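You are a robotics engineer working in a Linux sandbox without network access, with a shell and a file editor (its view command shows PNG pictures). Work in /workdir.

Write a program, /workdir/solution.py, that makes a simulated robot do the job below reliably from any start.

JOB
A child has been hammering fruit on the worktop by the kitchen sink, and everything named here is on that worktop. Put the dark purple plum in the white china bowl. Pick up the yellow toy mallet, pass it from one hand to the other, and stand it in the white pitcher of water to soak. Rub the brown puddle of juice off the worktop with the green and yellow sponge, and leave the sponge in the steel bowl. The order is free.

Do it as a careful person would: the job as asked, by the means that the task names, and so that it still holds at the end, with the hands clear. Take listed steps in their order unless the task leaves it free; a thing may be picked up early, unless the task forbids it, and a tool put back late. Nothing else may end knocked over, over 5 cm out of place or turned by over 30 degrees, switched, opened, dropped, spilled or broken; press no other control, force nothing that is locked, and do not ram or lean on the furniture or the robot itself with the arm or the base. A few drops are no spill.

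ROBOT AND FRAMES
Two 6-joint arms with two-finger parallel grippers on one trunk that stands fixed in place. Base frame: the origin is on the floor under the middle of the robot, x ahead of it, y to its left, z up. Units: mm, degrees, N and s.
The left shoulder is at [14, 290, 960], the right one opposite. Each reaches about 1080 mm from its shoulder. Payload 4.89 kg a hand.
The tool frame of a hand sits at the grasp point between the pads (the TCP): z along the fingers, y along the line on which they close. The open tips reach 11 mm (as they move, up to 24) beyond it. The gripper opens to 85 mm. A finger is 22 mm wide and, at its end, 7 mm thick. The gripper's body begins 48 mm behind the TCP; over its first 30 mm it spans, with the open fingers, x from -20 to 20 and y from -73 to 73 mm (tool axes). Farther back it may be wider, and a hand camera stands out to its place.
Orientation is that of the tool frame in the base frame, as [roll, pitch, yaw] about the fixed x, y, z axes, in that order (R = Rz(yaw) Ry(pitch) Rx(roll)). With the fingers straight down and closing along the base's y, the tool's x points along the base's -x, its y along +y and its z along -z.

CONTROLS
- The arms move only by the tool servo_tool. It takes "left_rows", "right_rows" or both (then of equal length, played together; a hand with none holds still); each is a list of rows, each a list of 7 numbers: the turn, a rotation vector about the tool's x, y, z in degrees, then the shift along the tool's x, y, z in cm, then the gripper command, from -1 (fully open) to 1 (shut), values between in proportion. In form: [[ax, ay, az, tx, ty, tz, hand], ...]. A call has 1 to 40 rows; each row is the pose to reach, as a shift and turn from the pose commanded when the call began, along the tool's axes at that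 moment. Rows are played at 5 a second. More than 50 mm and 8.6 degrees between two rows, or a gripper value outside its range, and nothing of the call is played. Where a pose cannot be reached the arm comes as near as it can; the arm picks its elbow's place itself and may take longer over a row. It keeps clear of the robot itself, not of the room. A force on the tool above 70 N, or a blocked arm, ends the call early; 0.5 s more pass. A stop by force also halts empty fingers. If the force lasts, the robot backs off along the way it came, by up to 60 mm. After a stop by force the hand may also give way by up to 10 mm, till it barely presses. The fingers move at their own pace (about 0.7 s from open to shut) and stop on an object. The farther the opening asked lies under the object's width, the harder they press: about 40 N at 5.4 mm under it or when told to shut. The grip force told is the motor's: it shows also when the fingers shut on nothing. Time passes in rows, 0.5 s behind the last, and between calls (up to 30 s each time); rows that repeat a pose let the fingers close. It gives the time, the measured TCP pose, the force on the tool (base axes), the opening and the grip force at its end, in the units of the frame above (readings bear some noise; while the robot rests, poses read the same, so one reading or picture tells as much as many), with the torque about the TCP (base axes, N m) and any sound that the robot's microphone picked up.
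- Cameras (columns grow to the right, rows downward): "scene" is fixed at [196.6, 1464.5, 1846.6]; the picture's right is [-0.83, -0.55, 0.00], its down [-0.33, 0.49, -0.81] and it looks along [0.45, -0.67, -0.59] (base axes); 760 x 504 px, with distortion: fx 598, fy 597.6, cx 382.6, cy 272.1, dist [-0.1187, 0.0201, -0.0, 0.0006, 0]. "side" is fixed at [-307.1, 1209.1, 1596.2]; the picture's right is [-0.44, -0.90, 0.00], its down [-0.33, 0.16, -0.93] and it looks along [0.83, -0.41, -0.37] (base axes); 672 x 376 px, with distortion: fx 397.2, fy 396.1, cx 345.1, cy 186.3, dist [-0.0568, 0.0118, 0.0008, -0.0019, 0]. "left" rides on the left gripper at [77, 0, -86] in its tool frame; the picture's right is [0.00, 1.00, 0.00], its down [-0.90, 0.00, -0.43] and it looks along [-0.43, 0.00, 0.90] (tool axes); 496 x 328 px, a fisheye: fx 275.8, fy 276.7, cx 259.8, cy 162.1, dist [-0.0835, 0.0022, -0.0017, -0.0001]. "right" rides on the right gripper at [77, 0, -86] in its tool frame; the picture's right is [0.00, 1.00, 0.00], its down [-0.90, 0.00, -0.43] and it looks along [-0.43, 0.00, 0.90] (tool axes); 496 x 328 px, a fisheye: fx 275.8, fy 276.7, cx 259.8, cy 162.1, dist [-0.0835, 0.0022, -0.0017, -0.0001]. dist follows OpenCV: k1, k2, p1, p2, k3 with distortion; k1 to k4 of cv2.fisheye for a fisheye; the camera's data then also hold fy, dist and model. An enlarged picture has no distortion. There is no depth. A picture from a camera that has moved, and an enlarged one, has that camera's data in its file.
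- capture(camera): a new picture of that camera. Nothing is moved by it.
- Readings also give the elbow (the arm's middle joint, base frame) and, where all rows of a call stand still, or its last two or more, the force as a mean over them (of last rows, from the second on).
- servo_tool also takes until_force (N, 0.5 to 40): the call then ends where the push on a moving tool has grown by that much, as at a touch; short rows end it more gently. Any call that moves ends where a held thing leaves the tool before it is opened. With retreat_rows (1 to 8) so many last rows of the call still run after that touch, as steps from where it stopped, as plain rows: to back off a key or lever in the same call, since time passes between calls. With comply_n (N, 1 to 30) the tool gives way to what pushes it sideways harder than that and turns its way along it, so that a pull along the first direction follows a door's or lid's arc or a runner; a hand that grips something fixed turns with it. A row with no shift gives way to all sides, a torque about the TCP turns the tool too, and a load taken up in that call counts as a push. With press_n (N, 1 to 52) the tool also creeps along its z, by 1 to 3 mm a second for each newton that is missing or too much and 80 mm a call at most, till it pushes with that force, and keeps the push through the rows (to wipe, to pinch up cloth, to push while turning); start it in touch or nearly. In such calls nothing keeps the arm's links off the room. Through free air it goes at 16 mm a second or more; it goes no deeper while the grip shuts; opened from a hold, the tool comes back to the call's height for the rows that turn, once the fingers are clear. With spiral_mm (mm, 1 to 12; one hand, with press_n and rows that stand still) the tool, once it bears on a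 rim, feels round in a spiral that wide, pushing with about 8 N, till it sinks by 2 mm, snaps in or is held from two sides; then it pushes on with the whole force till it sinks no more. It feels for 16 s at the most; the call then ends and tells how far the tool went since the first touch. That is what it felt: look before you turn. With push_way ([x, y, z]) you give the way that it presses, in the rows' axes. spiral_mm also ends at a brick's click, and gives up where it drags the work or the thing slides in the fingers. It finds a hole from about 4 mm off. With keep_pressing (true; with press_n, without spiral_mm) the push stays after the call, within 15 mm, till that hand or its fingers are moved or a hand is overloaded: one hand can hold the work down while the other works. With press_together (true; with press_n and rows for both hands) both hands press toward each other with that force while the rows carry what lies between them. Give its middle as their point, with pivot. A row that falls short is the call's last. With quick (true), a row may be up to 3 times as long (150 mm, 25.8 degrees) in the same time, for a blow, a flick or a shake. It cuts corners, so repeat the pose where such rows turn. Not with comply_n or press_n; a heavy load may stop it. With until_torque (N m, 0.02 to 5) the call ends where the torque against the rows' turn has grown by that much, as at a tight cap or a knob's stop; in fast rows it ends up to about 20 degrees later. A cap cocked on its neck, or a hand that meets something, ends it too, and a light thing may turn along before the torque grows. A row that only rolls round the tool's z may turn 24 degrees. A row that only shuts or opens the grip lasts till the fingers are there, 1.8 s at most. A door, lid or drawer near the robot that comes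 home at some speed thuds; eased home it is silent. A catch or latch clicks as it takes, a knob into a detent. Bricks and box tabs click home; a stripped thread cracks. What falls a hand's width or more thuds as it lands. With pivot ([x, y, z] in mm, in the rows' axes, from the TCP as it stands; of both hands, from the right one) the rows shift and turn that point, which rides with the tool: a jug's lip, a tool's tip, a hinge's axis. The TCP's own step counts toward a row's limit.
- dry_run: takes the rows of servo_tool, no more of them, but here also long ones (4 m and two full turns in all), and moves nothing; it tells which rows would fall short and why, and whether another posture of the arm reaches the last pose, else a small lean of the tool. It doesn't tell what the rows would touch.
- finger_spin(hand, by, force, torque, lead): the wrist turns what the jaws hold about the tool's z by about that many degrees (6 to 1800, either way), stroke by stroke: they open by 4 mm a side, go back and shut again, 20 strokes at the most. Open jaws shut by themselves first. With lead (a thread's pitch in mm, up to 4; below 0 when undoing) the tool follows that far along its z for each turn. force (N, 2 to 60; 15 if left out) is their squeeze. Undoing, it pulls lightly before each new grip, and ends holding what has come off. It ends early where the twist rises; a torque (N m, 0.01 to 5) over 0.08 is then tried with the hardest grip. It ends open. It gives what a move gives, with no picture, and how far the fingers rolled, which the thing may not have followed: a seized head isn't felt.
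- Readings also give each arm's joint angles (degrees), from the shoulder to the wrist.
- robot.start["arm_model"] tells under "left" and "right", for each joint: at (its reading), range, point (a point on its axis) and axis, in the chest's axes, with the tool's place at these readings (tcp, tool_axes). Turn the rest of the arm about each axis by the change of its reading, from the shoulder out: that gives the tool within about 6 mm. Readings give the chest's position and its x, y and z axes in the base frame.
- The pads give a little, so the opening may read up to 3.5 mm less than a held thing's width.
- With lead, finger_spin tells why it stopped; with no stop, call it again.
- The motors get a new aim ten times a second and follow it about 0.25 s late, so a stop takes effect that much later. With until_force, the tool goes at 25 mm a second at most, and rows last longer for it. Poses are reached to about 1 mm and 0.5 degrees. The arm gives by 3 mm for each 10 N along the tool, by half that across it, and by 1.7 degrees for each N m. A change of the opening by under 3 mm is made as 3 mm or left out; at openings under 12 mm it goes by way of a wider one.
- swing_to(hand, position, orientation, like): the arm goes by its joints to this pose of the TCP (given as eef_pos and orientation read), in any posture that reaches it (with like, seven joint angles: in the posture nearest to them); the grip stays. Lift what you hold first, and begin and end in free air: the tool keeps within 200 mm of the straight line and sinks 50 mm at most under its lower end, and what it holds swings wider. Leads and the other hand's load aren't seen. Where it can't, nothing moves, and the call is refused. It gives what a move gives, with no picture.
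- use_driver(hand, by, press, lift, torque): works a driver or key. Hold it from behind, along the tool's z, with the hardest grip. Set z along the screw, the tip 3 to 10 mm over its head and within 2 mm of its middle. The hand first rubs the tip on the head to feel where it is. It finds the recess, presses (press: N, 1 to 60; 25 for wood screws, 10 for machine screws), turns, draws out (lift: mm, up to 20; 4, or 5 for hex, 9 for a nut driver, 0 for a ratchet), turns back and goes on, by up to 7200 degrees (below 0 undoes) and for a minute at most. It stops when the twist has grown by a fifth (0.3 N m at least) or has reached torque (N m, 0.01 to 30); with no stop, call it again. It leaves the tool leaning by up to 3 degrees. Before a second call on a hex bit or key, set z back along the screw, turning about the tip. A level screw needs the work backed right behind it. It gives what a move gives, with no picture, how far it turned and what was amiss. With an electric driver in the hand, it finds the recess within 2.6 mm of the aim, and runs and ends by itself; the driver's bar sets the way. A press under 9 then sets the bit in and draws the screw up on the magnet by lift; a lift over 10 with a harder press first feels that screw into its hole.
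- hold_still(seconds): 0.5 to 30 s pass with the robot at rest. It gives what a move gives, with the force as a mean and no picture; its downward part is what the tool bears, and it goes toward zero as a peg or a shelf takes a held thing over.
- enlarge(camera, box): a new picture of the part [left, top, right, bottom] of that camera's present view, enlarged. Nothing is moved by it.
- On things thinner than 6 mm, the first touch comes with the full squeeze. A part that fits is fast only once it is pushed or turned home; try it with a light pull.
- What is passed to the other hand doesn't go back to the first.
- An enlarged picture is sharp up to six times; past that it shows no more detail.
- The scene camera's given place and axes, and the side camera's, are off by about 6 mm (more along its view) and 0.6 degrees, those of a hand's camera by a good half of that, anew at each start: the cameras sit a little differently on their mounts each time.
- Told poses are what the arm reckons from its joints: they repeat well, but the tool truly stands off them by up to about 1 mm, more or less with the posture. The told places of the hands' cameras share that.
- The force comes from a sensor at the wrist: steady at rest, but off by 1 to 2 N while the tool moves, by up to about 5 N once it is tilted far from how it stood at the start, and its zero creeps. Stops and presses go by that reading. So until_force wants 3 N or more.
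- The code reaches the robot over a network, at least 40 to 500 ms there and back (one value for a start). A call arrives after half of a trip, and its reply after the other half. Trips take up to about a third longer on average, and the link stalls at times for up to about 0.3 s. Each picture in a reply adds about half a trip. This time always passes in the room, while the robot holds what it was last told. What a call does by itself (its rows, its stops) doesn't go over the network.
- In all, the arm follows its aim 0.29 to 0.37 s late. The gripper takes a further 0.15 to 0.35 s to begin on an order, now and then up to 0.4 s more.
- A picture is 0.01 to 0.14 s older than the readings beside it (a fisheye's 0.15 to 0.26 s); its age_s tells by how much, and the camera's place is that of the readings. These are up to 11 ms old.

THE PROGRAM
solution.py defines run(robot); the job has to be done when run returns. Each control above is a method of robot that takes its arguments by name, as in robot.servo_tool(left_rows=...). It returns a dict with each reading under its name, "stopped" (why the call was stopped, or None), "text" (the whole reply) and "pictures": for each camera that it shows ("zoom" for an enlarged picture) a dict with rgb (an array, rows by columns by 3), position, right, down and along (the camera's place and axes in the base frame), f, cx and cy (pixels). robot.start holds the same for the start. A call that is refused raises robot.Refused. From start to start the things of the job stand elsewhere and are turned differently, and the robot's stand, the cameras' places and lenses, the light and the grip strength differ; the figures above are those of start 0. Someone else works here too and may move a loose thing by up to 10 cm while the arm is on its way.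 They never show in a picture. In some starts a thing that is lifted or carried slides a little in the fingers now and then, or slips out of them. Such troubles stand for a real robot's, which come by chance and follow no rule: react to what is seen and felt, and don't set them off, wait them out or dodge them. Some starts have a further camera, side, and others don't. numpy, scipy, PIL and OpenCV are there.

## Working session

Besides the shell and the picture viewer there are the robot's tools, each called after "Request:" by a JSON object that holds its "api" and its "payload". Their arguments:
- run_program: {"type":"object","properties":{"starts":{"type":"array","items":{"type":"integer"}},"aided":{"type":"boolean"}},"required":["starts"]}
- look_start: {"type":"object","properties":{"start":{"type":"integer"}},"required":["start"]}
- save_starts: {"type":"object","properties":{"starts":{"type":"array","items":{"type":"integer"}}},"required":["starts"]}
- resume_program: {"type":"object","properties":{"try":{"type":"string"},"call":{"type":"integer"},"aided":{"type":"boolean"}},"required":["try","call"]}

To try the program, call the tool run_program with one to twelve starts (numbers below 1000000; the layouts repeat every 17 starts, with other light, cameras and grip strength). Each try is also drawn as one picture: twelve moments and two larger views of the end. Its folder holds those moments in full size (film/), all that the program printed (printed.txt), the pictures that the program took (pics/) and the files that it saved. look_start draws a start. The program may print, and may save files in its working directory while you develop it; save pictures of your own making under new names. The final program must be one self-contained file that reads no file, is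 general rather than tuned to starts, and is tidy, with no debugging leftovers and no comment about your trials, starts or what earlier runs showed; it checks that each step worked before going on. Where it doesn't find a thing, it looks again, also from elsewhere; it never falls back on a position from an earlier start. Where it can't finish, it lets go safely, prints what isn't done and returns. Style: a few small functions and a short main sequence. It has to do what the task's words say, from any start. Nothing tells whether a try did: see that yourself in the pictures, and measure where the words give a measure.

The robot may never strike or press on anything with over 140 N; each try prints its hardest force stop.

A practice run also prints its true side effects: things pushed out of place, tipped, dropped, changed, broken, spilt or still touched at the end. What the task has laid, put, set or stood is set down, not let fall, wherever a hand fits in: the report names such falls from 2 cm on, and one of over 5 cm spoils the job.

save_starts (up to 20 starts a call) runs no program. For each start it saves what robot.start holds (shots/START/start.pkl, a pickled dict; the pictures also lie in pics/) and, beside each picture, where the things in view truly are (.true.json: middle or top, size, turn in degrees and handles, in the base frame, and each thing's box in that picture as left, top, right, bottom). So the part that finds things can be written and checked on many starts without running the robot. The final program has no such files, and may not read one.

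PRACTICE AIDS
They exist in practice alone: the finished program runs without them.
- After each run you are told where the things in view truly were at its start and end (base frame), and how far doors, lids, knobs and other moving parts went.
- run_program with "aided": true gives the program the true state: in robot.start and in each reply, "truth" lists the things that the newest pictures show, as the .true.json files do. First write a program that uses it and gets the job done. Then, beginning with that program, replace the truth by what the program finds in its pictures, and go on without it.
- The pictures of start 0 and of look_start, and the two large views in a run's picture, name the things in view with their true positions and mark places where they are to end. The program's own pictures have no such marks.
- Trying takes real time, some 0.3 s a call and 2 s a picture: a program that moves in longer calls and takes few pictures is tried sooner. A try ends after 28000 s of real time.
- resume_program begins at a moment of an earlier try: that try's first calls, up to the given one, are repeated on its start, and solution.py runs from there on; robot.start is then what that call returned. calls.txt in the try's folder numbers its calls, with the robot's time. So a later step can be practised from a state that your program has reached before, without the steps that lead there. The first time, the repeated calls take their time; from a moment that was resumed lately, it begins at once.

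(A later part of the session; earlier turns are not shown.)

Request:
{"api": "resume_program", "payload": {"try": "010_start33", "call": 63, "aided": true}}

```text
start 33: the program crashed; ended at 162 s after 12 calls; force stops 0; side effects: toy rake was dragged, not carried; picture: runs/011_start33/film.png
truly, at the start (base frame, mm): plum middle [590.0, 253.0, 840.0], turned 5.0 degrees; sugar bowl middle [730.0, 100.0, 863.0], turned -102.0 degrees; toy mallet middle [602.0, -242.0, 832.0], turned 15.0 degrees; white pitcher middle [880.0, -87.0, 905.0], turned 26.0 degrees; appliance stand middle [870.0, 1085.0, 1087.0], turned -90.0 degrees; sponge middle [907.0, -227.0, 836.0]; steel bowl middle [986.0, 109.0, 856.0], turned 83.0 degrees
truly, at the end (base frame, mm): plum middle [723.0, 89.0, 843.0], turned -31.0 degrees; sugar bowl middle [730.0, 100.0, 863.0], turned -102.0 degrees; toy mallet middle [594.0, -285.0, 832.0], turned 18.0 degrees; white pitcher middle [880.0, -87.0, 905.0], turned 26.0 degrees; appliance stand middle [870.0, 1085.0, 1087.0], turned -90.0 degrees; sponge middle [996.0, 105.0, 858.0]; steel bowl middle [987.0, 109.0, 856.0], turned 83.0 degrees; still water bottle middle [1125.0, 100.0, 945.0], turned -90.0 degrees; still water bottle middle [1125.0, 10.0, 945.0], turned -90.0 degrees; hand wash bottle middle [1100.0, -160.0, 940.0], turned -103.0 degrees; tap lever middle [1080.0, 460.0, 892.0], turned to 0.0 degrees (shut 0.0, open 40.0)
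truly, parts that move: dishwasher program dial turns from 0 (shut) to 240 (open) degrees: 0 at the start, 0 to 0 on the way, 0 at the end; sink cupboard right door turns from 0 (shut) to 100 (open) degrees: 0 at the start, 0 to 0 on the way, 0 at the end; hob left ring key slides from 0 (shut) to 2 (open) mm: -0 at the start, -0 to -0 on the way, -0 at the end; hob left minus key slides from 0 (shut) to 2 (open) mm: -0 at the start, -0 to -0 on the way, -0 at the end; hob left plus key slides from 0 (shut) to 2 (open) mm: -0 at the start, -0 to -0 on the way, -0 at the end; dishwasher door turns from 0 (shut) to 88 (open) degrees: -0 at the start, -0 to -0 on the way, -0 at the end; tap lever turns from 0 (shut) to 40 (open) degrees: 0 at the start, 0 to 0 on the way, 0 at the end; tap spout turns from 0 (shut) to 60 (open) degrees: 0 at the start, 0 to 0 on the way, 0 at the end
held [990. 106. 936.] [[999.0, 102.0, 918.0]]
touch [990. 105. 869.] [[998.0, 102.0, 856.0]]
open [990. 106. 873.] [[997.0, 104.0, 859.0]]
up [990. 105. 915.] [[1001.0, 110.0, 876.0]]
open85 [990. 106. 875.] [[996.0, 105.0, 858.0]]
trouble: the left hand cannot reach [1014.   98.  883.]
Traceback (most recent call last):
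  File "solution.py", line 649, in run
    try: _run(_Proxy(robot))
         ~~~~^^^^^^^^^^^^^^^
  File "solution.py", line 661, in _run
    for d in(25,-25,0): L.go(at(rim+d*unit(-19),L.pos[2]+(8 if d==25 else 0)),step=15); print(d,L.pos)
                        ~~~~^^^^^^^^^^^^^^^^^^^^^^^^^^^^^^^^^^^^^^^^^^^^^^^^^^^^^^^^^^
  File "solution.py", line 247, in go
    raise Trouble(f'the {self.side} hand cannot reach {goal.round()}')
<run_path>.Trouble: the left hand cannot reach [1014.   98.  883.]
```

```bash
cd /workdir && cat build.sh && cat p_head.py p_see.py
```

```text
#!/bin/bash
# ./build.sh dev | final
cd /workdir; cat p_head.py p_see.py p_hand.py p_job.py > final.py
if [ "$1" = dev ]; then cat final.py devwrap.py $2 > solution.py; else cp final.py solution.py; fi
python3 -c "import solution" && wc -l final.py
"""Plum into the china bowl; juice wiped up and sponge into the steel bowl; mallet handed over and stood in the pitcher.

Lengths are mm and angles degrees, in the base frame. A hand's attitude is a "turn", (yaw, pitch, roll): at zero the
fingers point down and the camera is on the robot's side; pitch leans the fingers away from the camera's side.
"""
from collections import namedtuple

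import cv2
import numpy as np
from scipy.spatial.transform import Rotation

Vessel = namedtuple('Vessel', 'name rim radius')
CHINA = Vessel('china bowl', 906, 61)
STEEL = Vessel('steel bowl', 891, 78)
PITCHER = Vessel('pitcher', 990, 60)

TOP = 820                                  # height of the worktop
TRAVEL = 1050                              # here a hand clears the pitcher and its arm clears the cooker hood
CAMERA = np.array([77, 0, -86])            # place of a hand's camera in its tool frame
UP = np.array([0, 0, 1.])
DOWN = Rotation.from_euler('y', 180, degrees=True)
CELL = 2                                   # pictures are redrawn on planes in squares of this size
GX, GY = np.meshgrid(np.arange(300, 1120, CELL), np.arange(-640, 700, CELL), indexing='ij')


class Trouble(Exception):
    """A step did not go as it should."""


def unit(angle):
    return np.array([np.cos(np.radians(angle)), np.sin(np.radians(angle)), 0])


def heading(vector):
    return np.degrees(np.arctan2(vector[1], vector[0]))


def wrap(angle, about=0, period=360):
    return (angle - about + period / 2) % period - period / 2 + about


def at(point, z):
    return np.array([point[0], point[1], z], float)


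def apart(a, b):
    """Distance as seen from above."""
    return np.hypot(*(np.asarray(a)[..., :2] - np.asarray(b)[..., :2]).T).T


def attitude(turn):
    yaw, pitch, roll = np.radians(turn)
    return Rotation.from_rotvec(yaw * UP) * Rotation.from_rotvec([roll, -pitch, 0]) * DOWN


# Seeing

def level(z):
    return np.dstack([GX, GY, np.full(GX.shape, float(z))])


def sample(pic, points, image=None):
    """The fisheye picture (or an image made from it) at a grid of points, and which of them are in view."""
    x, y, z = (np.dot(points - pic['position'], pic[axis]) for axis in ('right', 'down', 'along'))
    angle = np.arctan2(np.hypot(x, y), z)
    scale = angle * np.polyval([*pic['dist'][::-1], 1], angle ** 2) / (np.hypot(x, y) + 1e-9)
    u, v = np.float32(pic['cx'] + pic['f'] * x * scale), np.float32(pic['cy'] + pic['fy'] * y * scale)
    rows, columns = pic['rgb'].shape[:2]
    seen = (angle < 1) & (u > 1) & (u < columns - 2) & (v > 1) & (v < rows - 2)
    return cv2.remap(np.float32(pic['rgb'] if image is None else image), u, v, cv2.INTER_LINEAR), seen


def colours(pic, points):
    """Hue, saturation and value at the points, with the worktop taken as white."""
    rgb, seen = sample(pic, level(TOP)[100:350:3, 100:550:3])
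    if not seen.any():
        raise Trouble('the worktop is out of view')
    light = rgb[seen].min(axis=1)
    white = np.median(rgb[seen][light >= np.percentile(light, 65)], axis=0)
    rgb, seen = sample(pic, points)
    return cv2.split(cv2.cvtColor(rgb / white * seen[..., None], cv2.COLOR_RGB2HSV))


def blobs(mask, points, least):
    """The points of each patch of at least that area, largest first."""
    count, labels, stats, _ = cv2.connectedComponentsWithStats(cv2.medianBlur(np.uint8(mask), 3))
    found = [points[labels == i] for i in range(1, count) if stats[i, cv2.CC_STAT_AREA] * CELL ** 2 >= least]
    return sorted(found, key=len, reverse=True)


def box(blob):
    """Middle, length, width and heading of a level patch."""
    middle, size, angle = cv2.minAreaRect(np.float32(blob[:, :2]))
    return at(middle, blob[0, 2]), max(size), min(size), angle + 90 * (size[1] > size[0])


def is_plum(h, s, v):
    return ((h > 260) | (h < 15)) & (s > .15) & (s < .7) & (v > .08) & (v < .65)


def is_scourer(h, s, v):
    return (h > 85) & (h < 160) & (s > .35) & (v > .1)


def is_shaft(h, s, v):
    return (h > 51) & (h < 80) & (s > .5) & (v > .2)


def see_plum(pic):
    points = level(TOP + 20)
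    for blob in blobs(is_plum(*colours(pic, points)), points, 700):
        middle, length, width, _ = box(blob)
        if width > 30 and length < 62 and 410 < middle[0] < 980:
            return middle, 0


def see_sponge(pic):
    points = level(TOP + 32)
    for blob in blobs(is_scourer(*colours(pic, points)), points, 3000):
        middle, length, width, angle = box(blob)
        if 72 < length < 110 and 45 < width < 75:
            return middle, angle


def see_mallet(pic, points=level(TOP + 14)):
    """The middle of the head and the direction of the shaft towards it, in the plane of the points."""
    h, s, v = colours(pic, points)
    heads = [blob.mean(axis=0) for blob in blobs((h > 35) & (h < 50) & (s > .55) & (v > .3), points, 600)]
    for shaft in blobs(is_shaft(h, s, v), points, 1000):
        middle = shaft.mean(axis=0)
        axis = np.linalg.svd(shaft - middle, full_matrices=False)[2][0]
        for head in heads:
            way = axis * np.sign((head - middle) @ axis)
            along = (shaft - middle) @ way
            if np.ptp(along) > 55 and np.linalg.norm(middle + (along.max() + 15) * way - head) < 28:
                return middle + (head - middle) @ way * way, way


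def see_rim(pics, vessel, near=None):
    """The middle of the circle of the vessel's size and height that best fits the edges in the pictures."""
    span = np.arange(-vessel.radius - 8, vessel.radius + 9, CELL)
    spoke = (span - span.mean())[:, None] + 1j * (span - span.mean())
    ring = np.exp(-(abs(spoke) - vessel.radius) ** 2 / 8)
    ring = ring / ring.sum() * np.exp(2j * np.angle(spoke))
    points, edges = level(vessel.rim), 0
    for pic in pics:
        rgb, seen = sample(pic, points)
        grey = cv2.GaussianBlur(np.log(rgb.mean(axis=2) + 20), (0, 0), .7)
        slope = (cv2.Sobel(grey, -1, 0, 1) + 1j * cv2.Sobel(grey, -1, 1, 0)) / 8
        edges = edges + slope ** 2 / (abs(slope) ** 2 + .02 ** 2) * cv2.erode(np.uint8(seen), np.ones((5, 5)))
    fit = sum(cv2.filter2D(np.float32(part(edges)), -1, np.float32(part(ring))) for part in (np.real, np.imag))
    fit = cv2.GaussianBlur(fit, (0, 0), 1) / len(pics) * (GX > 470 if near is None else apart(points, near) < 130)
    best = np.unravel_index(fit.argmax(), fit.shape)
    if fit[best] > .2:
        return points[best]


def see_handle(pic, pitcher):
    """The direction in which the pitcher's handle, a thin bright loop, stands out if it is on the right side."""
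    ways = np.array([unit(angle) for angle in range(-190, 0, 2)])
    loop = [(85, -26), (100, -35), *((102, -depth) for depth in range(45, 110, 10)), (95, -117)]
    points = np.stack([pitcher + out * ways + height * UP for out, height in loop], axis=1)
    ridges = cv2.morphologyEx(np.log(np.float32(pic['rgb']).min(axis=2) + 20), cv2.MORPH_TOPHAT, np.ones((9, 9)))
    fit = np.sqrt(sample(pic, points, ridges)[0]).sum(axis=1)
    return ways[np.convolve(fit, [1, 2, 3, 2, 1], 'same').argmax()]


def see_edge(pics):
    """The x of the worktop's front edge: the last long straight line before the bare top."""
    points = level(TOP)[40:135, 220:420]
    slope = np.mean([np.median(abs(np.gradient(np.log(sample(pic, points)[0] + 20), axis=0)).max(axis=2), axis=1)
                     for pic in pics], axis=0)
    return points[np.flatnonzero(slope > .4 * slope.max())[-1], 0, 0]


def see_juice(pic, zone, least):
    """The brown patches within a zone of the worktop, largest first; small ones count by their contrast."""
    points = level(TOP)
    h, s, v = colours(pic, points)
    red, _, blue = cv2.split(cv2.cvtColor(cv2.merge([h, s, v]), cv2.COLOR_HSV2RGB))
    brown = cv2.GaussianBlur(np.log((red + .02) / (blue + .02)), (0, 0), .8)
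    around = (cv2.medianBlur(np.uint8(np.clip(brown * 300 + 60, 0, 255)), 31) - 60.) / 300
    yellow = cv2.dilate(np.uint8((s > .5) & (h > 36)), np.ones((13, 13))) > 0
    return blobs(((brown > .22) | (brown - around > .06)) & (v > .5) & zone & ~yellow, points, least)


def area_in(pic, colour, middle, radius):
    """How much of a colour shows within a level circle."""
    points = level(middle[2])
    return np.sum(colour(*colours(pic, points)) & (apart(points, middle) < radius)) * CELL ** 2
```

```bash
cd /workdir && cat p_hand.py p_job.py
```

```text
# Moving

class Hand:
    def __init__(self, robot, side):
        self.robot, self.side = robot, side
        self.sign = 1 if side == 'left' else -1
        self.base = np.array([60, 420 * self.sign, 960])
        self.opening = 85
        self.rest = None                   # while it holds something: a pose at which that can be set down
        self.read(robot.start)

    def read(self, reply):
        self.pos = np.array(reply[self.side + '_eef_pos'])
        self.rot = Rotation.from_euler('xyz', reply[self.side + '_orientation'], degrees=True)
        self.holds = reply[self.side + '_gripper_force'] > 1.5
        fingers, joints = self.rot.apply(UP), reply[self.side + '_joint angles']
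        lean = np.cross(fingers, UP)
        lean *= np.arccos(np.clip(-fingers[2], -1, 1)) / max(np.linalg.norm(lean), 1e-9)
        yaw = heading((Rotation.from_rotvec(-lean) * self.rot * DOWN).apply([1, 0, 0]))
        self.turn = np.array([wrap(yaw, self.sign * (joints[6] - joints[0])),
                              np.degrees(lean @ unit(yaw - 90)), np.degrees(lean @ unit(yaw))])

    def look(self):
        return self.robot.capture(camera=self.side)['pictures'][self.side]

    def point(self, tip):
        return self.pos + self.rot.apply(tip)

    def play(self, poses, **options):
        """Pass through the poses; tells whether a touch, if one was asked for, ended the move."""
        for first in range(0, len(poses), 40):
            back = self.rot.inv()
            rows = [[*(back * attitude(turn)).as_rotvec(degrees=True), *back.apply(pos - self.pos) / 10,
                     1 - self.opening / 42.5] for pos, turn in poses[first:first + 40]]
            reply = self.robot.servo_tool(**{self.side + '_rows': rows}, **options)
            self.read(reply)
            if self.rest and not self.holds:
                self.rest = None
                raise Trouble(f'the {self.side} hand lost what it held')
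            if reply['stopped']:
                if 'until_force' in options and 'force' in reply['stopped']:
                    return True
                raise Trouble(reply['stopped'])
        return False

    def go(self, pos, turn=None, tip=(0, 0, 0), step=46, **options):
        """Bring a point of the tool frame smoothly to pos and come to rest; tells whether it touched on the way."""
        turn = self.turn if turn is None else np.array(turn, float)
        goal = pos - attitude(turn).apply(tip)
        rows = int(1.6 * max(np.linalg.norm(goal - self.pos) / step, np.linalg.norm(turn - self.turn) / 7.5)) + 1
        shares = [*(1 - np.cos(np.linspace(0, np.pi, rows + 1)[1:])) / 2, 1, 1]
        touched = self.play([(self.pos + (goal - self.pos) * share, self.turn + (turn - self.turn) * share)
                             for share in shares], **options)
        if not touched and np.linalg.norm(goal - self.pos) > 8:
            raise Trouble(f'the {self.side} hand cannot reach {goal.round()}')
        return touched

    def reach(self, pos, turn, **options):
        """Like go, with the fingers leaning outwards as far as the arm needs to get there."""
        lean = np.radians(np.arange(46))
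        wrist_out = np.sqrt(apart(pos, self.base) ** 2 - 134 ** 2) - 100 * np.cos(lean) - 242 * np.sin(lean)
        wrist_up = pos[2] - self.base[2] + 242 * np.cos(lean) - 100 * np.sin(lean)
        needed = np.argmin(np.maximum(np.hypot(wrist_out, wrist_up), 803))
        outwards = unit(heading(pos - self.base) - turn[0])[:2]
        extra = max(0, needed - outwards @ turn[1:]) if needed else 0
        return self.go(pos, (turn[0], *(turn[1:] + extra * outwards)), **options)

    def rise(self, z=TRAVEL):
        if self.pos[2] < z - 5:
            self.reach(at(self.pos, z), self.turn)

    def grip(self, opening, rest=None):
        """Set the fingers; with rest, they are to close on something that can be set down there."""
        self.opening, self.rest = opening, None
        self.play([(self.pos, self.turn)] * 3)
        if rest and not self.holds:
            raise Trouble(f'the {self.side} hand closed on nothing')
        self.rest = rest

    def set_down(self, pos, turn):
        self.reach(at(pos, TRAVEL), turn)
        self.reach(pos + 25 * UP, turn)
        self.reach(pos - 10 * UP, turn, until_force=3)
        self.grip(self.opening + 28)
        self.rise()

    def let_go(self):
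        """Draw back from whatever the hand is at, and set down what it holds."""
        if self.turn[1] > 60:
            self.go(self.pos - 70 * unit(self.turn[0]))
        self.rise()
        if self.rest:
            self.set_down(*self.rest)

    def park(self, x, y, z, yaw, pitch):
        """Go to a lookout (given for the left hand), rising only in front of the hood and the wall cupboards."""
        lookout, turn = np.array([x, y * self.sign, z]), (yaw * self.sign, pitch, 0)
        self.opening = 85
        if self.pos[0] > 560:
            self.go(at(lookout, TRAVEL), turn)
        if np.linalg.norm(self.pos - lookout) > 5:
            self.go(lookout, turn)


# The job

LOOKOUTS = [(480, 260, 1310, -18, 5), (500, 140, 1260, 0, 14), (480, 440, 1310, -10, 5)]
HAND_SHAPE = [((0, 50, -35), 22), ((0, -50, -35), 22), ((0, 0, -100), 45), (CAMERA, 22)]


class Kitchen:
    """The two hands, what their cameras last saw, and how far the job has come."""

    def __init__(self, robot):
        self.left, self.right = Hand(robot, 'left'), Hand(robot, 'right')
        self.rims = {}
        self.handle = self.edge = self.puddle = None
        self.wiped = self.clean = self.passed = False

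    def survey(self, see, name, vessel):
        """Find a thing and the vessel it belongs in, from one pair of lookouts after the other."""
        for lookout in LOOKOUTS:
            for hand in (self.left, self.right):
                hand.park(*lookout)
            pics = [self.left.look(), self.right.look()]
            self.rims = {each: rim for each in (CHINA, STEEL, PITCHER) if (rim := see_rim(pics, each)) is not None}
            self.handle = see_handle(pics[1], self.rims[PITCHER]) if PITCHER in self.rims else None
            self.edge = see_edge(pics)
            if self.puddle is None:
                zone = (GX > self.edge) & (GX < self.edge + 450) & (abs(GY) < 350)
                self.puddle = next((patch for pic in pics for patch in see_juice(pic, zone, 4000)), None)
            seen = see(pics[0]) or see(pics[1])
            if seen and vessel in self.rims:
                return seen
        raise Trouble(f'the {vessel.name if seen else name} was not found')

    def refind(self, vessel, pic):
        """Update where a vessel stands; tells how far off it was."""
        before, rim = self.rims[vessel], see_rim([pic], vessel, self.rims[vessel])
        if rim is None:
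            raise Trouble(f'the {vessel.name} is not where it was')
        self.rims[vessel] = rim
        return apart(before, rim)

    def room(self, grasp):
        """How far the open hand stays from the vessels at this grasp, counted up to a finger's width."""
        circles = [(rim, vessel.radius) for vessel, rim in self.rims.items()]
        if self.handle is not None:
            circles += [(self.rims[PITCHER] + out * self.handle, 8) for out in (75, 100)]
        return min(18, *(apart(grasp[0] + attitude(grasp[1]).apply(part), middle) - size - radius
                         for part, size in HAND_SHAPE for middle, radius in circles))


def pick(kitchen, hand, see, grasps, seen, opening, squeeze):
    """Come down on a thing, looking again on the way and following if it has moved, and grip it."""
    hand.opening = opening
    hand.go(at(hand.pos, TRAVEL))
    grasp, turn = max(grasps(*seen), key=kitchen.room)
    z = TRAVEL
    for _ in range(6):
        hand.reach(at(grasp + .35 * (seen[0] - grasp), z), turn)
        before, seen = seen, see(hand.look())
        if not seen:
            raise Trouble('it is not where it was')
        if z < TRAVEL and apart(seen[0], before[0]) < 10:
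            break
        grasp, turn = max(grasps(*seen), key=kitchen.room)
        hand.rise()
        if z == TRAVEL and apart(seen[0], before[0]) < 25:
            hand.reach(at(grasp + .35 * (seen[0] - grasp), z), turn)
            z = TOP + 130
        else:
            z = TRAVEL
    else:
        raise Trouble('it does not stay in one place')
    grasp = grasp + seen[0] - before[0]
    hand.reach(at(grasp, TOP + 70), turn)
    if hand.reach(grasp, turn, until_force=4) and hand.pos[2] > grasp[2] + 4:
        raise Trouble('the fingers met something on the way down')
    hand.grip(squeeze, rest=(hand.pos, hand.turn))


def hover(kitchen, vessel):
    """Bring the left hand over the middle of a bowl; gives its turn and its picture there."""
    hand = kitchen.left
    for _ in range(4):
        turn = (heading(kitchen.rims[vessel] - hand.base), 0, 0)
        if apart(hand.pos, kitchen.rims[vessel]) > 3 or hand.pos[2] < TRAVEL - 5:
            hand.reach(at(kitchen.rims[vessel], TRAVEL), turn)
        pic = hand.look()
        if kitchen.refind(vessel, pic) < 20:
            return turn, pic
    raise Trouble(f'the {vessel.name} does not stay in one place')


def put_in(kitchen, vessel, lowest, opening):
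    """Lower what the left hand holds into a bowl, till it touches or the fingers go no deeper, and let go."""
    hand = kitchen.left
    turn, _ = hover(kitchen, vessel)
    rim = kitchen.rims[vessel]
    hand.reach(rim + 45 * UP, turn)
    if hand.reach(at(rim, lowest), turn, until_force=3):
        if hand.pos[2] > vessel.rim - 6:
            raise Trouble(f'the way into the {vessel.name} was blocked')
        hand.go(hand.pos + 4 * UP)
    hand.grip(opening)
    hand.reach(at(rim, TRAVEL), turn)


def put_plum(kitchen):
    def grasps(middle, _):
        return [(at(middle, TOP + 30), (yaw, 0, 0)) for yaw in (0, 30, -30, 60, -60, 90, -90)]

    pick(kitchen, kitchen.left, see_plum, grasps, kitchen.survey(see_plum, 'plum', CHINA), opening=70, squeeze=38)
    kitchen.left.rise(TOP + 140)
    put_in(kitchen, CHINA, lowest=TOP + 58, opening=45)


def plum_is_in(kitchen):
    _, pic = hover(kitchen, CHINA)
    return area_in(pic, is_plum, at(kitchen.rims[CHINA], TOP + 28), 30) > 400


def pick_sponge(kitchen, hand, seen):
    def grasps(middle, angle):
        ahead = heading(middle - hand.base) + 11 * hand.sign
        yaws = [yaw for yaw in wrap(angle, ahead, 180) + np.array([0, 180, -180]) if abs(yaw - ahead) < 140]
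        return [(at(middle + shift * unit(yaw), TOP + 30), (yaw, pitch, 0))
                for shift, pitch in ((0, 0), (-30, 25), (28, 0)) for yaw in yaws]

    pick(kitchen, hand, see_sponge, grasps, seen, opening=78, squeeze=46)


def scrub(kitchen, juice, margins):
    """Rub to and fro over the juice, once for each margin that the sponge is to pass beyond it."""
    hand, path = kitchen.left, []
    middle = (juice.min(axis=0) + juice.max(axis=0)) / 2
    for margin in margins:
        x, y, _ = np.maximum(np.ptp(juice, axis=0) / 2 + margin - [45, 30, 0], [0, 20, 0])
        lanes = np.linspace(x, -x, 1 + int(np.ceil(x / 22)))
        for i, lane in enumerate(lanes if not path or path[-1][0] > middle[0] else lanes[::-1]):
            for end in (-y, y) if not path or path[-1][1] < middle[1] else (y, -y):
                corner = at([max(middle[0] + lane, kitchen.edge + 15), middle[1] + end], TOP + 30)
                path += [*np.linspace(path[-1], corner, int(apart(path[-1], corner) / 15) + 2)[1:]] if path else [corner]
    for vessel, rim in kitchen.rims.items():
        path = [spot + max(0, vessel.radius + 55 - apart(spot, rim)) * unit(heading(spot - rim)) for spot in path]
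    hand.reach(at(path[0], hand.pos[2]), (0, 0, 0))
    hand.go(path[0] + 25 * UP)
    hand.go(path[0] - 10 * UP, until_force=3)
    for first in range(0, len(path), 40):
        hand.play([(at(spot, hand.pos[2]), (0, 0, 0)) for spot in path[first:first + 40]], press_n=6)
    hand.go(at(hand.pos, TRAVEL))


def wipe(kitchen):
    """Scrub the puddle, then whatever the right camera still sees of it."""
    juice, margins = kitchen.puddle, (8, 24)
    low, high = juice.min(axis=0) - 50, juice.max(axis=0) + 50
    zone = (GX > max(low[0], kitchen.edge + 6)) & (GX < high[0]) & (GY > low[1]) & (GY < high[1])
    for vessel, rim in kitchen.rims.items():
        zone &= apart(level(TOP), rim) > vessel.radius + 10
    for _ in range(4):
        scrub(kitchen, juice, margins)
        kitchen.left.go(np.array([juice[:, 0].mean(), high[1] + 40, TRAVEL]))
        spots = see_juice(kitchen.right.look(), zone, 16)
        kitchen.clean = not spots
        if kitchen.clean:
            break
        juice, margins = np.vstack(spots), (20, 20)
    kitchen.wiped = True


def use_sponge(kitchen):
    """Only the right hand reaches the sponge and only the left the steel bowl, so it changes hands on the puddle."""
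    left, right = kitchen.left, kitchen.right
    seen = kitchen.survey(see_sponge, 'sponge', STEEL)
    if kitchen.puddle is None:
        raise Trouble('the puddle was not found')
    if apart(seen[0], left.base) > 800:
        pick_sponge(kitchen, right, seen)
        turn = (0, *right.turn[1:])
        seen = at(kitchen.puddle.mean(axis=0), TOP + 32), 0
        right.rise()
        right.set_down(seen[0], turn)
        right.park(*LOOKOUTS[0])
    pick_sponge(kitchen, left, seen)
    if not kitchen.wiped:
        left.rise(TOP + 60 if apart(left.pos, kitchen.puddle.mean(axis=0)) < 60 else TRAVEL)
        wipe(kitchen)
    left.rise()
    put_in(kitchen, STEEL, lowest=TOP + 38, opening=68)


def sponge_is_in(kitchen):
    return kitchen.wiped and area_in(hover(kitchen, STEEL)[1], is_scourer, at(kitchen.rims[STEEL], TOP + 52), 60) > 1500


def pick_mallet(kitchen, hand, seen, distance, pitch):
    """Grip the shaft at that distance from the head, with the hand's camera on the side of the head."""
    def grasps(head, way):
        grasp = at(head - distance * way, TOP + 27)
        ahead = heading(grasp - hand.base) + 11 * hand.sign
        return [(grasp, (np.clip(wrap(heading(-way), ahead), ahead - 168, ahead + 168), pitch, 0))]

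    pick(kitchen, hand, see_mallet, grasps, seen, opening=60, squeeze=14)


def hang(hand, pic):
    """From the other hand's picture: the held mallet's head in the tool frame, and the pitch that puts it upright."""
    x, z = np.meshgrid(np.arange(-250, 360, CELL), np.arange(-200, 300, CELL))
    seen = see_mallet(pic, hand.pos + np.dstack([x, 0 * x, z]) @ hand.rot.as_matrix().T)
    if not seen:
        raise Trouble(f'the mallet is not seen in the {hand.side} hand')
    back = hand.rot.inv()
    return back.apply(seen[0] - hand.pos), 90 - heading(back.apply(seen[1])[::2])


def hand_over(kitchen):
    """The right hand holds the mallet upright, head down, and the left takes the shaft above it."""
    left, right = kitchen.left, kitchen.right
    right.rise()
    right.go(np.array([590, -150, TRAVEL]), (30, 0, 0))
    right.go(np.array([590, -100, 1120]), (30, 90, 0))
    left.go(at(right.pos - 240 * unit(-45), 1300), (-45, 50, 0))
    head, pitch = hang(right, left.look())
    if abs(pitch - 90) > 5:
        right.go(right.pos, (30, pitch, 0))
        head, pitch = hang(right, left.look())
    distance = max(240, np.linalg.norm(head) + 115)
    if distance > 285 or abs(pitch - right.turn[1]) > 8:
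        raise Trouble('the mallet has slid too far in the fingers')
    grasp = right.point(head) - distance * right.rot.apply(unit(90 - pitch)[[0, 2, 1]])
    left.go(grasp, (-45, 72, 0), tip=(0, 0, 70))
    if left.go(grasp, tip=(0, 0, 4), until_force=5):
        raise Trouble('the left hand met the mallet too early')
    left.grip(14, rest=(np.array([kitchen.edge + 70, -80, TOP + 32]), (-90, -18, 0)))
    right.grip(70)
    kitchen.passed = True
    right.go(right.pos - 130 * unit(30))
    return left.rot.inv().apply(grasp - distance * UP - left.pos)


def watch_pitcher(kitchen):
    """A picture of the pitcher from the right hand, taken across the line from the left shoulder."""
    rim = kitchen.rims[PITCHER]
    yaw = heading(rim - kitchen.left.base) + 90
    kitchen.right.opening = 85
    kitchen.right.go(rim - 300 * unit(yaw) + 180 * UP, (yaw, 46, 0), tip=CAMERA)
    pic = kitchen.right.look()
    kitchen.refind(PITCHER, pic)
    return pic


def stand_mallet(kitchen, head):
    """Line the head up over the pitcher and lower it. It floats, so it is leant towards the hand and eased onto the rim."""
    left, pitch, short = kitchen.left, 72, 140
    for _ in range(6):
        yaw = heading(kitchen.rims[PITCHER] - left.base)
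        left.go(kitchen.rims[PITCHER] + 45 * UP - short * unit(yaw), (yaw, pitch, 0), tip=head)
        head, pitch = hang(left, watch_pitcher(kitchen))
        rim, short = kitchen.rims[PITCHER], 0
        if apart(left.point(head), rim) < 10:
            left.go(rim + 35 * UP, (yaw, pitch, 0), tip=head)
            left.go(at(rim, TOP + 55), tip=head, until_force=5)
            if left.point(head)[2] < TOP + 90:
                break
            left.go(at(left.point(head), PITCHER.rim + 45), tip=head)
    else:
        raise Trouble('the mallet did not go into the pitcher')
    left.go(left.point(head) + 3 * unit(yaw), (yaw, pitch + 12, 0), tip=head, step=15)
    left.grip(34)
    left.go(left.pos - 80 * unit(yaw), step=14)
    left.opening = 70
    left.go(left.pos - 100 * unit(yaw))


def soak_mallet(kitchen):
    left = kitchen.left
    seen = kitchen.survey(see_mallet, 'mallet', PITCHER)
    if kitchen.passed:
        pick_mallet(kitchen, left, seen, distance=195, pitch=-18)
        left.rise(TRAVEL + 60)
        left.go(np.array([560, 60, 1200]), (-35, 30, 0))
        head = 195 * unit(18)[[0, 2, 1]]
    else:
        pick_mallet(kitchen, kitchen.right, seen, distance=100, pitch=0)
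        head = hand_over(kitchen)
    stand_mallet(kitchen, head)


def mallet_is_in(kitchen):
    return kitchen.passed and area_in(watch_pitcher(kitchen), is_shaft, kitchen.rims[PITCHER], PITCHER.radius) > 500


def carry_out(kitchen, step, check, troubles):
    """Repeat a step till its result is seen; gives None, or else the last thing that went wrong."""
    why = 'the result was not seen'
    for _ in range(5):
        try:
            step(kitchen)
        except troubles as trouble:
            why = trouble
        try:
            for hand in (kitchen.left, kitchen.right):
                hand.let_go()
            if check(kitchen):
                return None
        except troubles as trouble:
            why = trouble
    return why


def run(robot):
    kitchen, troubles = Kitchen(robot), (Trouble, robot.Refused)
    for words, step, check in (('plum in the china bowl', put_plum, plum_is_in),
                               ('sponge used and left in the steel bowl', use_sponge, sponge_is_in),
                               ('mallet handed over and stood in the pitcher', soak_mallet, mallet_is_in)):
        why = carry_out(kitchen, step, check, troubles)
        if why:
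            print(f'Not done: {words} ({why})')
    if not kitchen.clean:
        print('Not done: juice rubbed off the worktop')
    for hand in (kitchen.left, kitchen.right):
        try:
            hand.let_go()
            hand.park(*LOOKOUTS[0])
        except troubles as trouble:
            print(f'Not done: {hand.side} hand drawn clear ({trouble})')
```

```bash
cd /workdir && cat devwrap.py exp2.py pv.py t3.py t5.py; ls; ls runs
```

```text
# ---- dev only
import pickle as _pk, functools as _ft, traceback as _tb
np.set_printoptions(precision=1, suppress=True, linewidth=220)
def _log(*a): print(*a, file=open('log.txt', 'a'))
_pics = []
class _Proxy:
    def __init__(s, r): s.r, s.start, s.Refused, s.n = r, r.start, r.Refused, 0
    def capture(s, **k):
        r = s.r.capture(**k); s.n += 1; _pics.append(r['pictures'][k['camera']]); _pk.dump(_pics, open('pics.pkl', 'wb'))
        _log(f'  #{s.n} pic {len(_pics)-1}', k['camera'], {t['name'][-6:]: t['centre'] for t in r.get('truth', []) if t['name'] in ('plum', 'sponge', 'toy mallet', 'sugar bowl', 'steel bowl', 'white pitcher')} or ''); return r
    def servo_tool(s, **k):
        r = s.r.servo_tool(**k); s.n += 1; d = 'left' if 'left_rows' in k else 'right'
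        _log(f"#{s.n} {r['time']:.1f} {d[0].upper()} n{len(k[d+'_rows'])}", *[f'{a}={b}' for a, b in k.items() if 'rows' not in a], np.round(r[d+'_eef_pos']).astype(int), 'o', np.round(r[d+'_orientation']).astype(int), 'F', np.array(r[d+'_ft_force']), 'gap', r[d+'_finger_gap'], 'gf', r[d+'_gripper_force'], r['stopped'] or '', r.get('sound') or r.get('sounds') or ''); return r
def _wrap(name, show=lambda r: r):
    f = globals()[name]
    @_ft.wraps(f)
    def g(*a, **k):
        r = f(*a, **k); _log('    ', name, *[x.name for x in a if isinstance(x, Vessel)], show(r)); return r
    globals()[name] = g
for _n in ('see_plum', 'see_sponge', 'see_mallet', 'see_rim', 'see_edge', 'area_in', 'hang'): _wrap(_n)
_wrap('see_handle', lambda r: round(heading(r)))
_wrap('see_juice', lambda r: [(len(b) * 4, b.min(0)[:2], b.max(0)[:2]) for b in r])
class Trouble(Exception):
    def __init__(s, m): super().__init__(m); _log('!!! TROUBLE', m); print('trouble:', m[:150])
_run = run
def run(robot):
    try: _run(_Proxy(robot))
    except Exception: _log(_tb.format_exc()); raise
def _run(robot):
    k=Kitchen(robot); L=k.left; L.opening=46
    def st(tag):
        r=robot.r.capture(camera='left'); _pics.append(r['pictures']['left']); _pk.dump(_pics, open('pics.pkl', 'wb'))
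        print(tag,L.pos.round(),[t['centre'] for t in r['truth'] if t['name']=='sponge'])
    rim=np.array([990,106,891.]); turn=(-19,0,0)
    st('held')
    L.reach(at(rim,858),turn,until_force=3); st('touch'); L.go(L.pos+4*UP); L.grip(68); st('open')
    L.reach(at(rim,915),turn); st('up')
    L.reach(at(rim,875),turn,until_force=3); L.grip(85); st('open85')
    for d in(25,-25,0): L.go(at(rim+d*unit(-19),L.pos[2]+(8 if d==25 else 0)),step=15); print(d,L.pos)
    L.reach(at(rim,915),turn); st('up2')
    L.reach(at(rim,1000),turn); st('up3')
import sys,pickle,cv2
from mont import montage
# pv.py cols run:idx,idx ...
ims=[]
for a in sys.argv[2:]:
    r,ix=a.split(':'); P=pickle.load(open(f'runs/{r}/pics.pkl','rb'))
    for i in ix.split(','):
        im=P[int(i)]['rgb'].copy(); cv2.putText(im,r[4:]+' '+i,(4,16),0,.5,(255,255,0),1); ims.append(im)
montage(ims,int(sys.argv[1]),'v/a.png')
exec(open('p_head.py').read()+open('p_see.py').read())
import glob,pickle,time
np.set_printoptions(precision=1,suppress=True,linewidth=200)
def axis(t): return np.array(t['centre'])+(25*unit(t['yaw']) if 'pitcher' in t['name'] else 0)
e=lambda v,c: None if v is None else (v[0] if isinstance(v,tuple) else v)[:2]-np.array(c[:2])
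for f in sorted(glob.glob('runs/00[56]_*/out.pkl')):
    out=pickle.load(open(f,'rb')); T=out['mallet'][1]; P={k:v[0] for k,v in out.items()}; pics=[P['Lover'],P['Rover']]
    t0=time.time(); r=[see_rim(pics,v) for v in(CHINA,STEEL,PITCHER)]
    print(f,[e(a,axis(T[n])) for a,n in zip(r,('sugar bowl','steel bowl','white pitcher'))],round(time.time()-t0,2),'handle',round(heading(see_handle(P['Rover'],r[2]))),wrap(T['white pitcher']['yaw']+180),'edge',see_edge(pics),[see_edge([p]) for p in pics])
    print('  plum',[e(see_plum(P[t]),T['plum']['centre']) for t in('Lover','plum_hi','Rover')],'bowl',e(see_rim([P['bowl']],CHINA,r[0]),T['sugar bowl']['centre']),'watch',e(see_rim([P['watch']],PITCHER,r[2]),axis(T['white pitcher'])))
    hd=np.array(T['toy mallet']['centre'])+147*unit(T['toy mallet']['yaw']+90)
    print('  sponge',[e(see_sponge(P[t]),T['sponge']['centre']) for t in('Rover','sponge','Lover')],'mallet',[e(see_mallet(P[t]),hd) for t in('Rover','mallet','Lover')])
from final import *
import pickle; from mont import montage
np.set_printoptions(precision=1,suppress=True,linewidth=200)
ims=[]
for r,i in(('010_start23',26),('010_start26',28),('010_start25',19)):
    pic=pickle.load(open(f'runs/{r}/pics.pkl','rb'))[i]
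    x, z = np.meshgrid(np.arange(-250, 360, CELL), np.arange(-200, 300, CELL))
    pts=np.array([590,-100,1120])+np.dstack([x,0*x,z])@attitude((30,90,0)).as_matrix().T
    h,s,v=colours(pic,pts); rgb=cv2.cvtColor(cv2.merge([h,s,v]),cv2.COLOR_HSV2RGB)
    m=np.dstack([(h>35)&(h<50)&(s>.55)&(v>.3),is_shaft(h,s,v),0*h])
    ims+=[cv2.resize(np.uint8(np.clip(a[70:150,:220],0,255)),None,fx=3,fy=3) for a in(rgb*150,m*255)]
    print(h[107,125:200:3].round(),s[107,125:200:3].round(2)); print(see_mallet(pic,pts))
montage(ims,2,'v/a.png')
base0.py
build.sh
col.py
devwrap.py
exp1.py
exp2.py
final.py
geo.py
main1.py
main2.py
mont.py
motion0.py
ov.py
p_hand.py
p_head.py
p_job.py
p_see.py
pics
pv.py
runs
see0.py
shots
solution.py
start0
t1.py
t2.py
t3.py
t4.py
t5.py
tab.py
v
003_start1
004_start0
004_start2
004_start3
004_start4
004_start5
004_start6
004_start7
004_start8
005_start2
006_start10
006_start14
006_start16
006_start4
006_start6
006_start8
007_start2
008_start2
009_start2
010_start23
010_start25
010_start26
010_start33
011_start33
```

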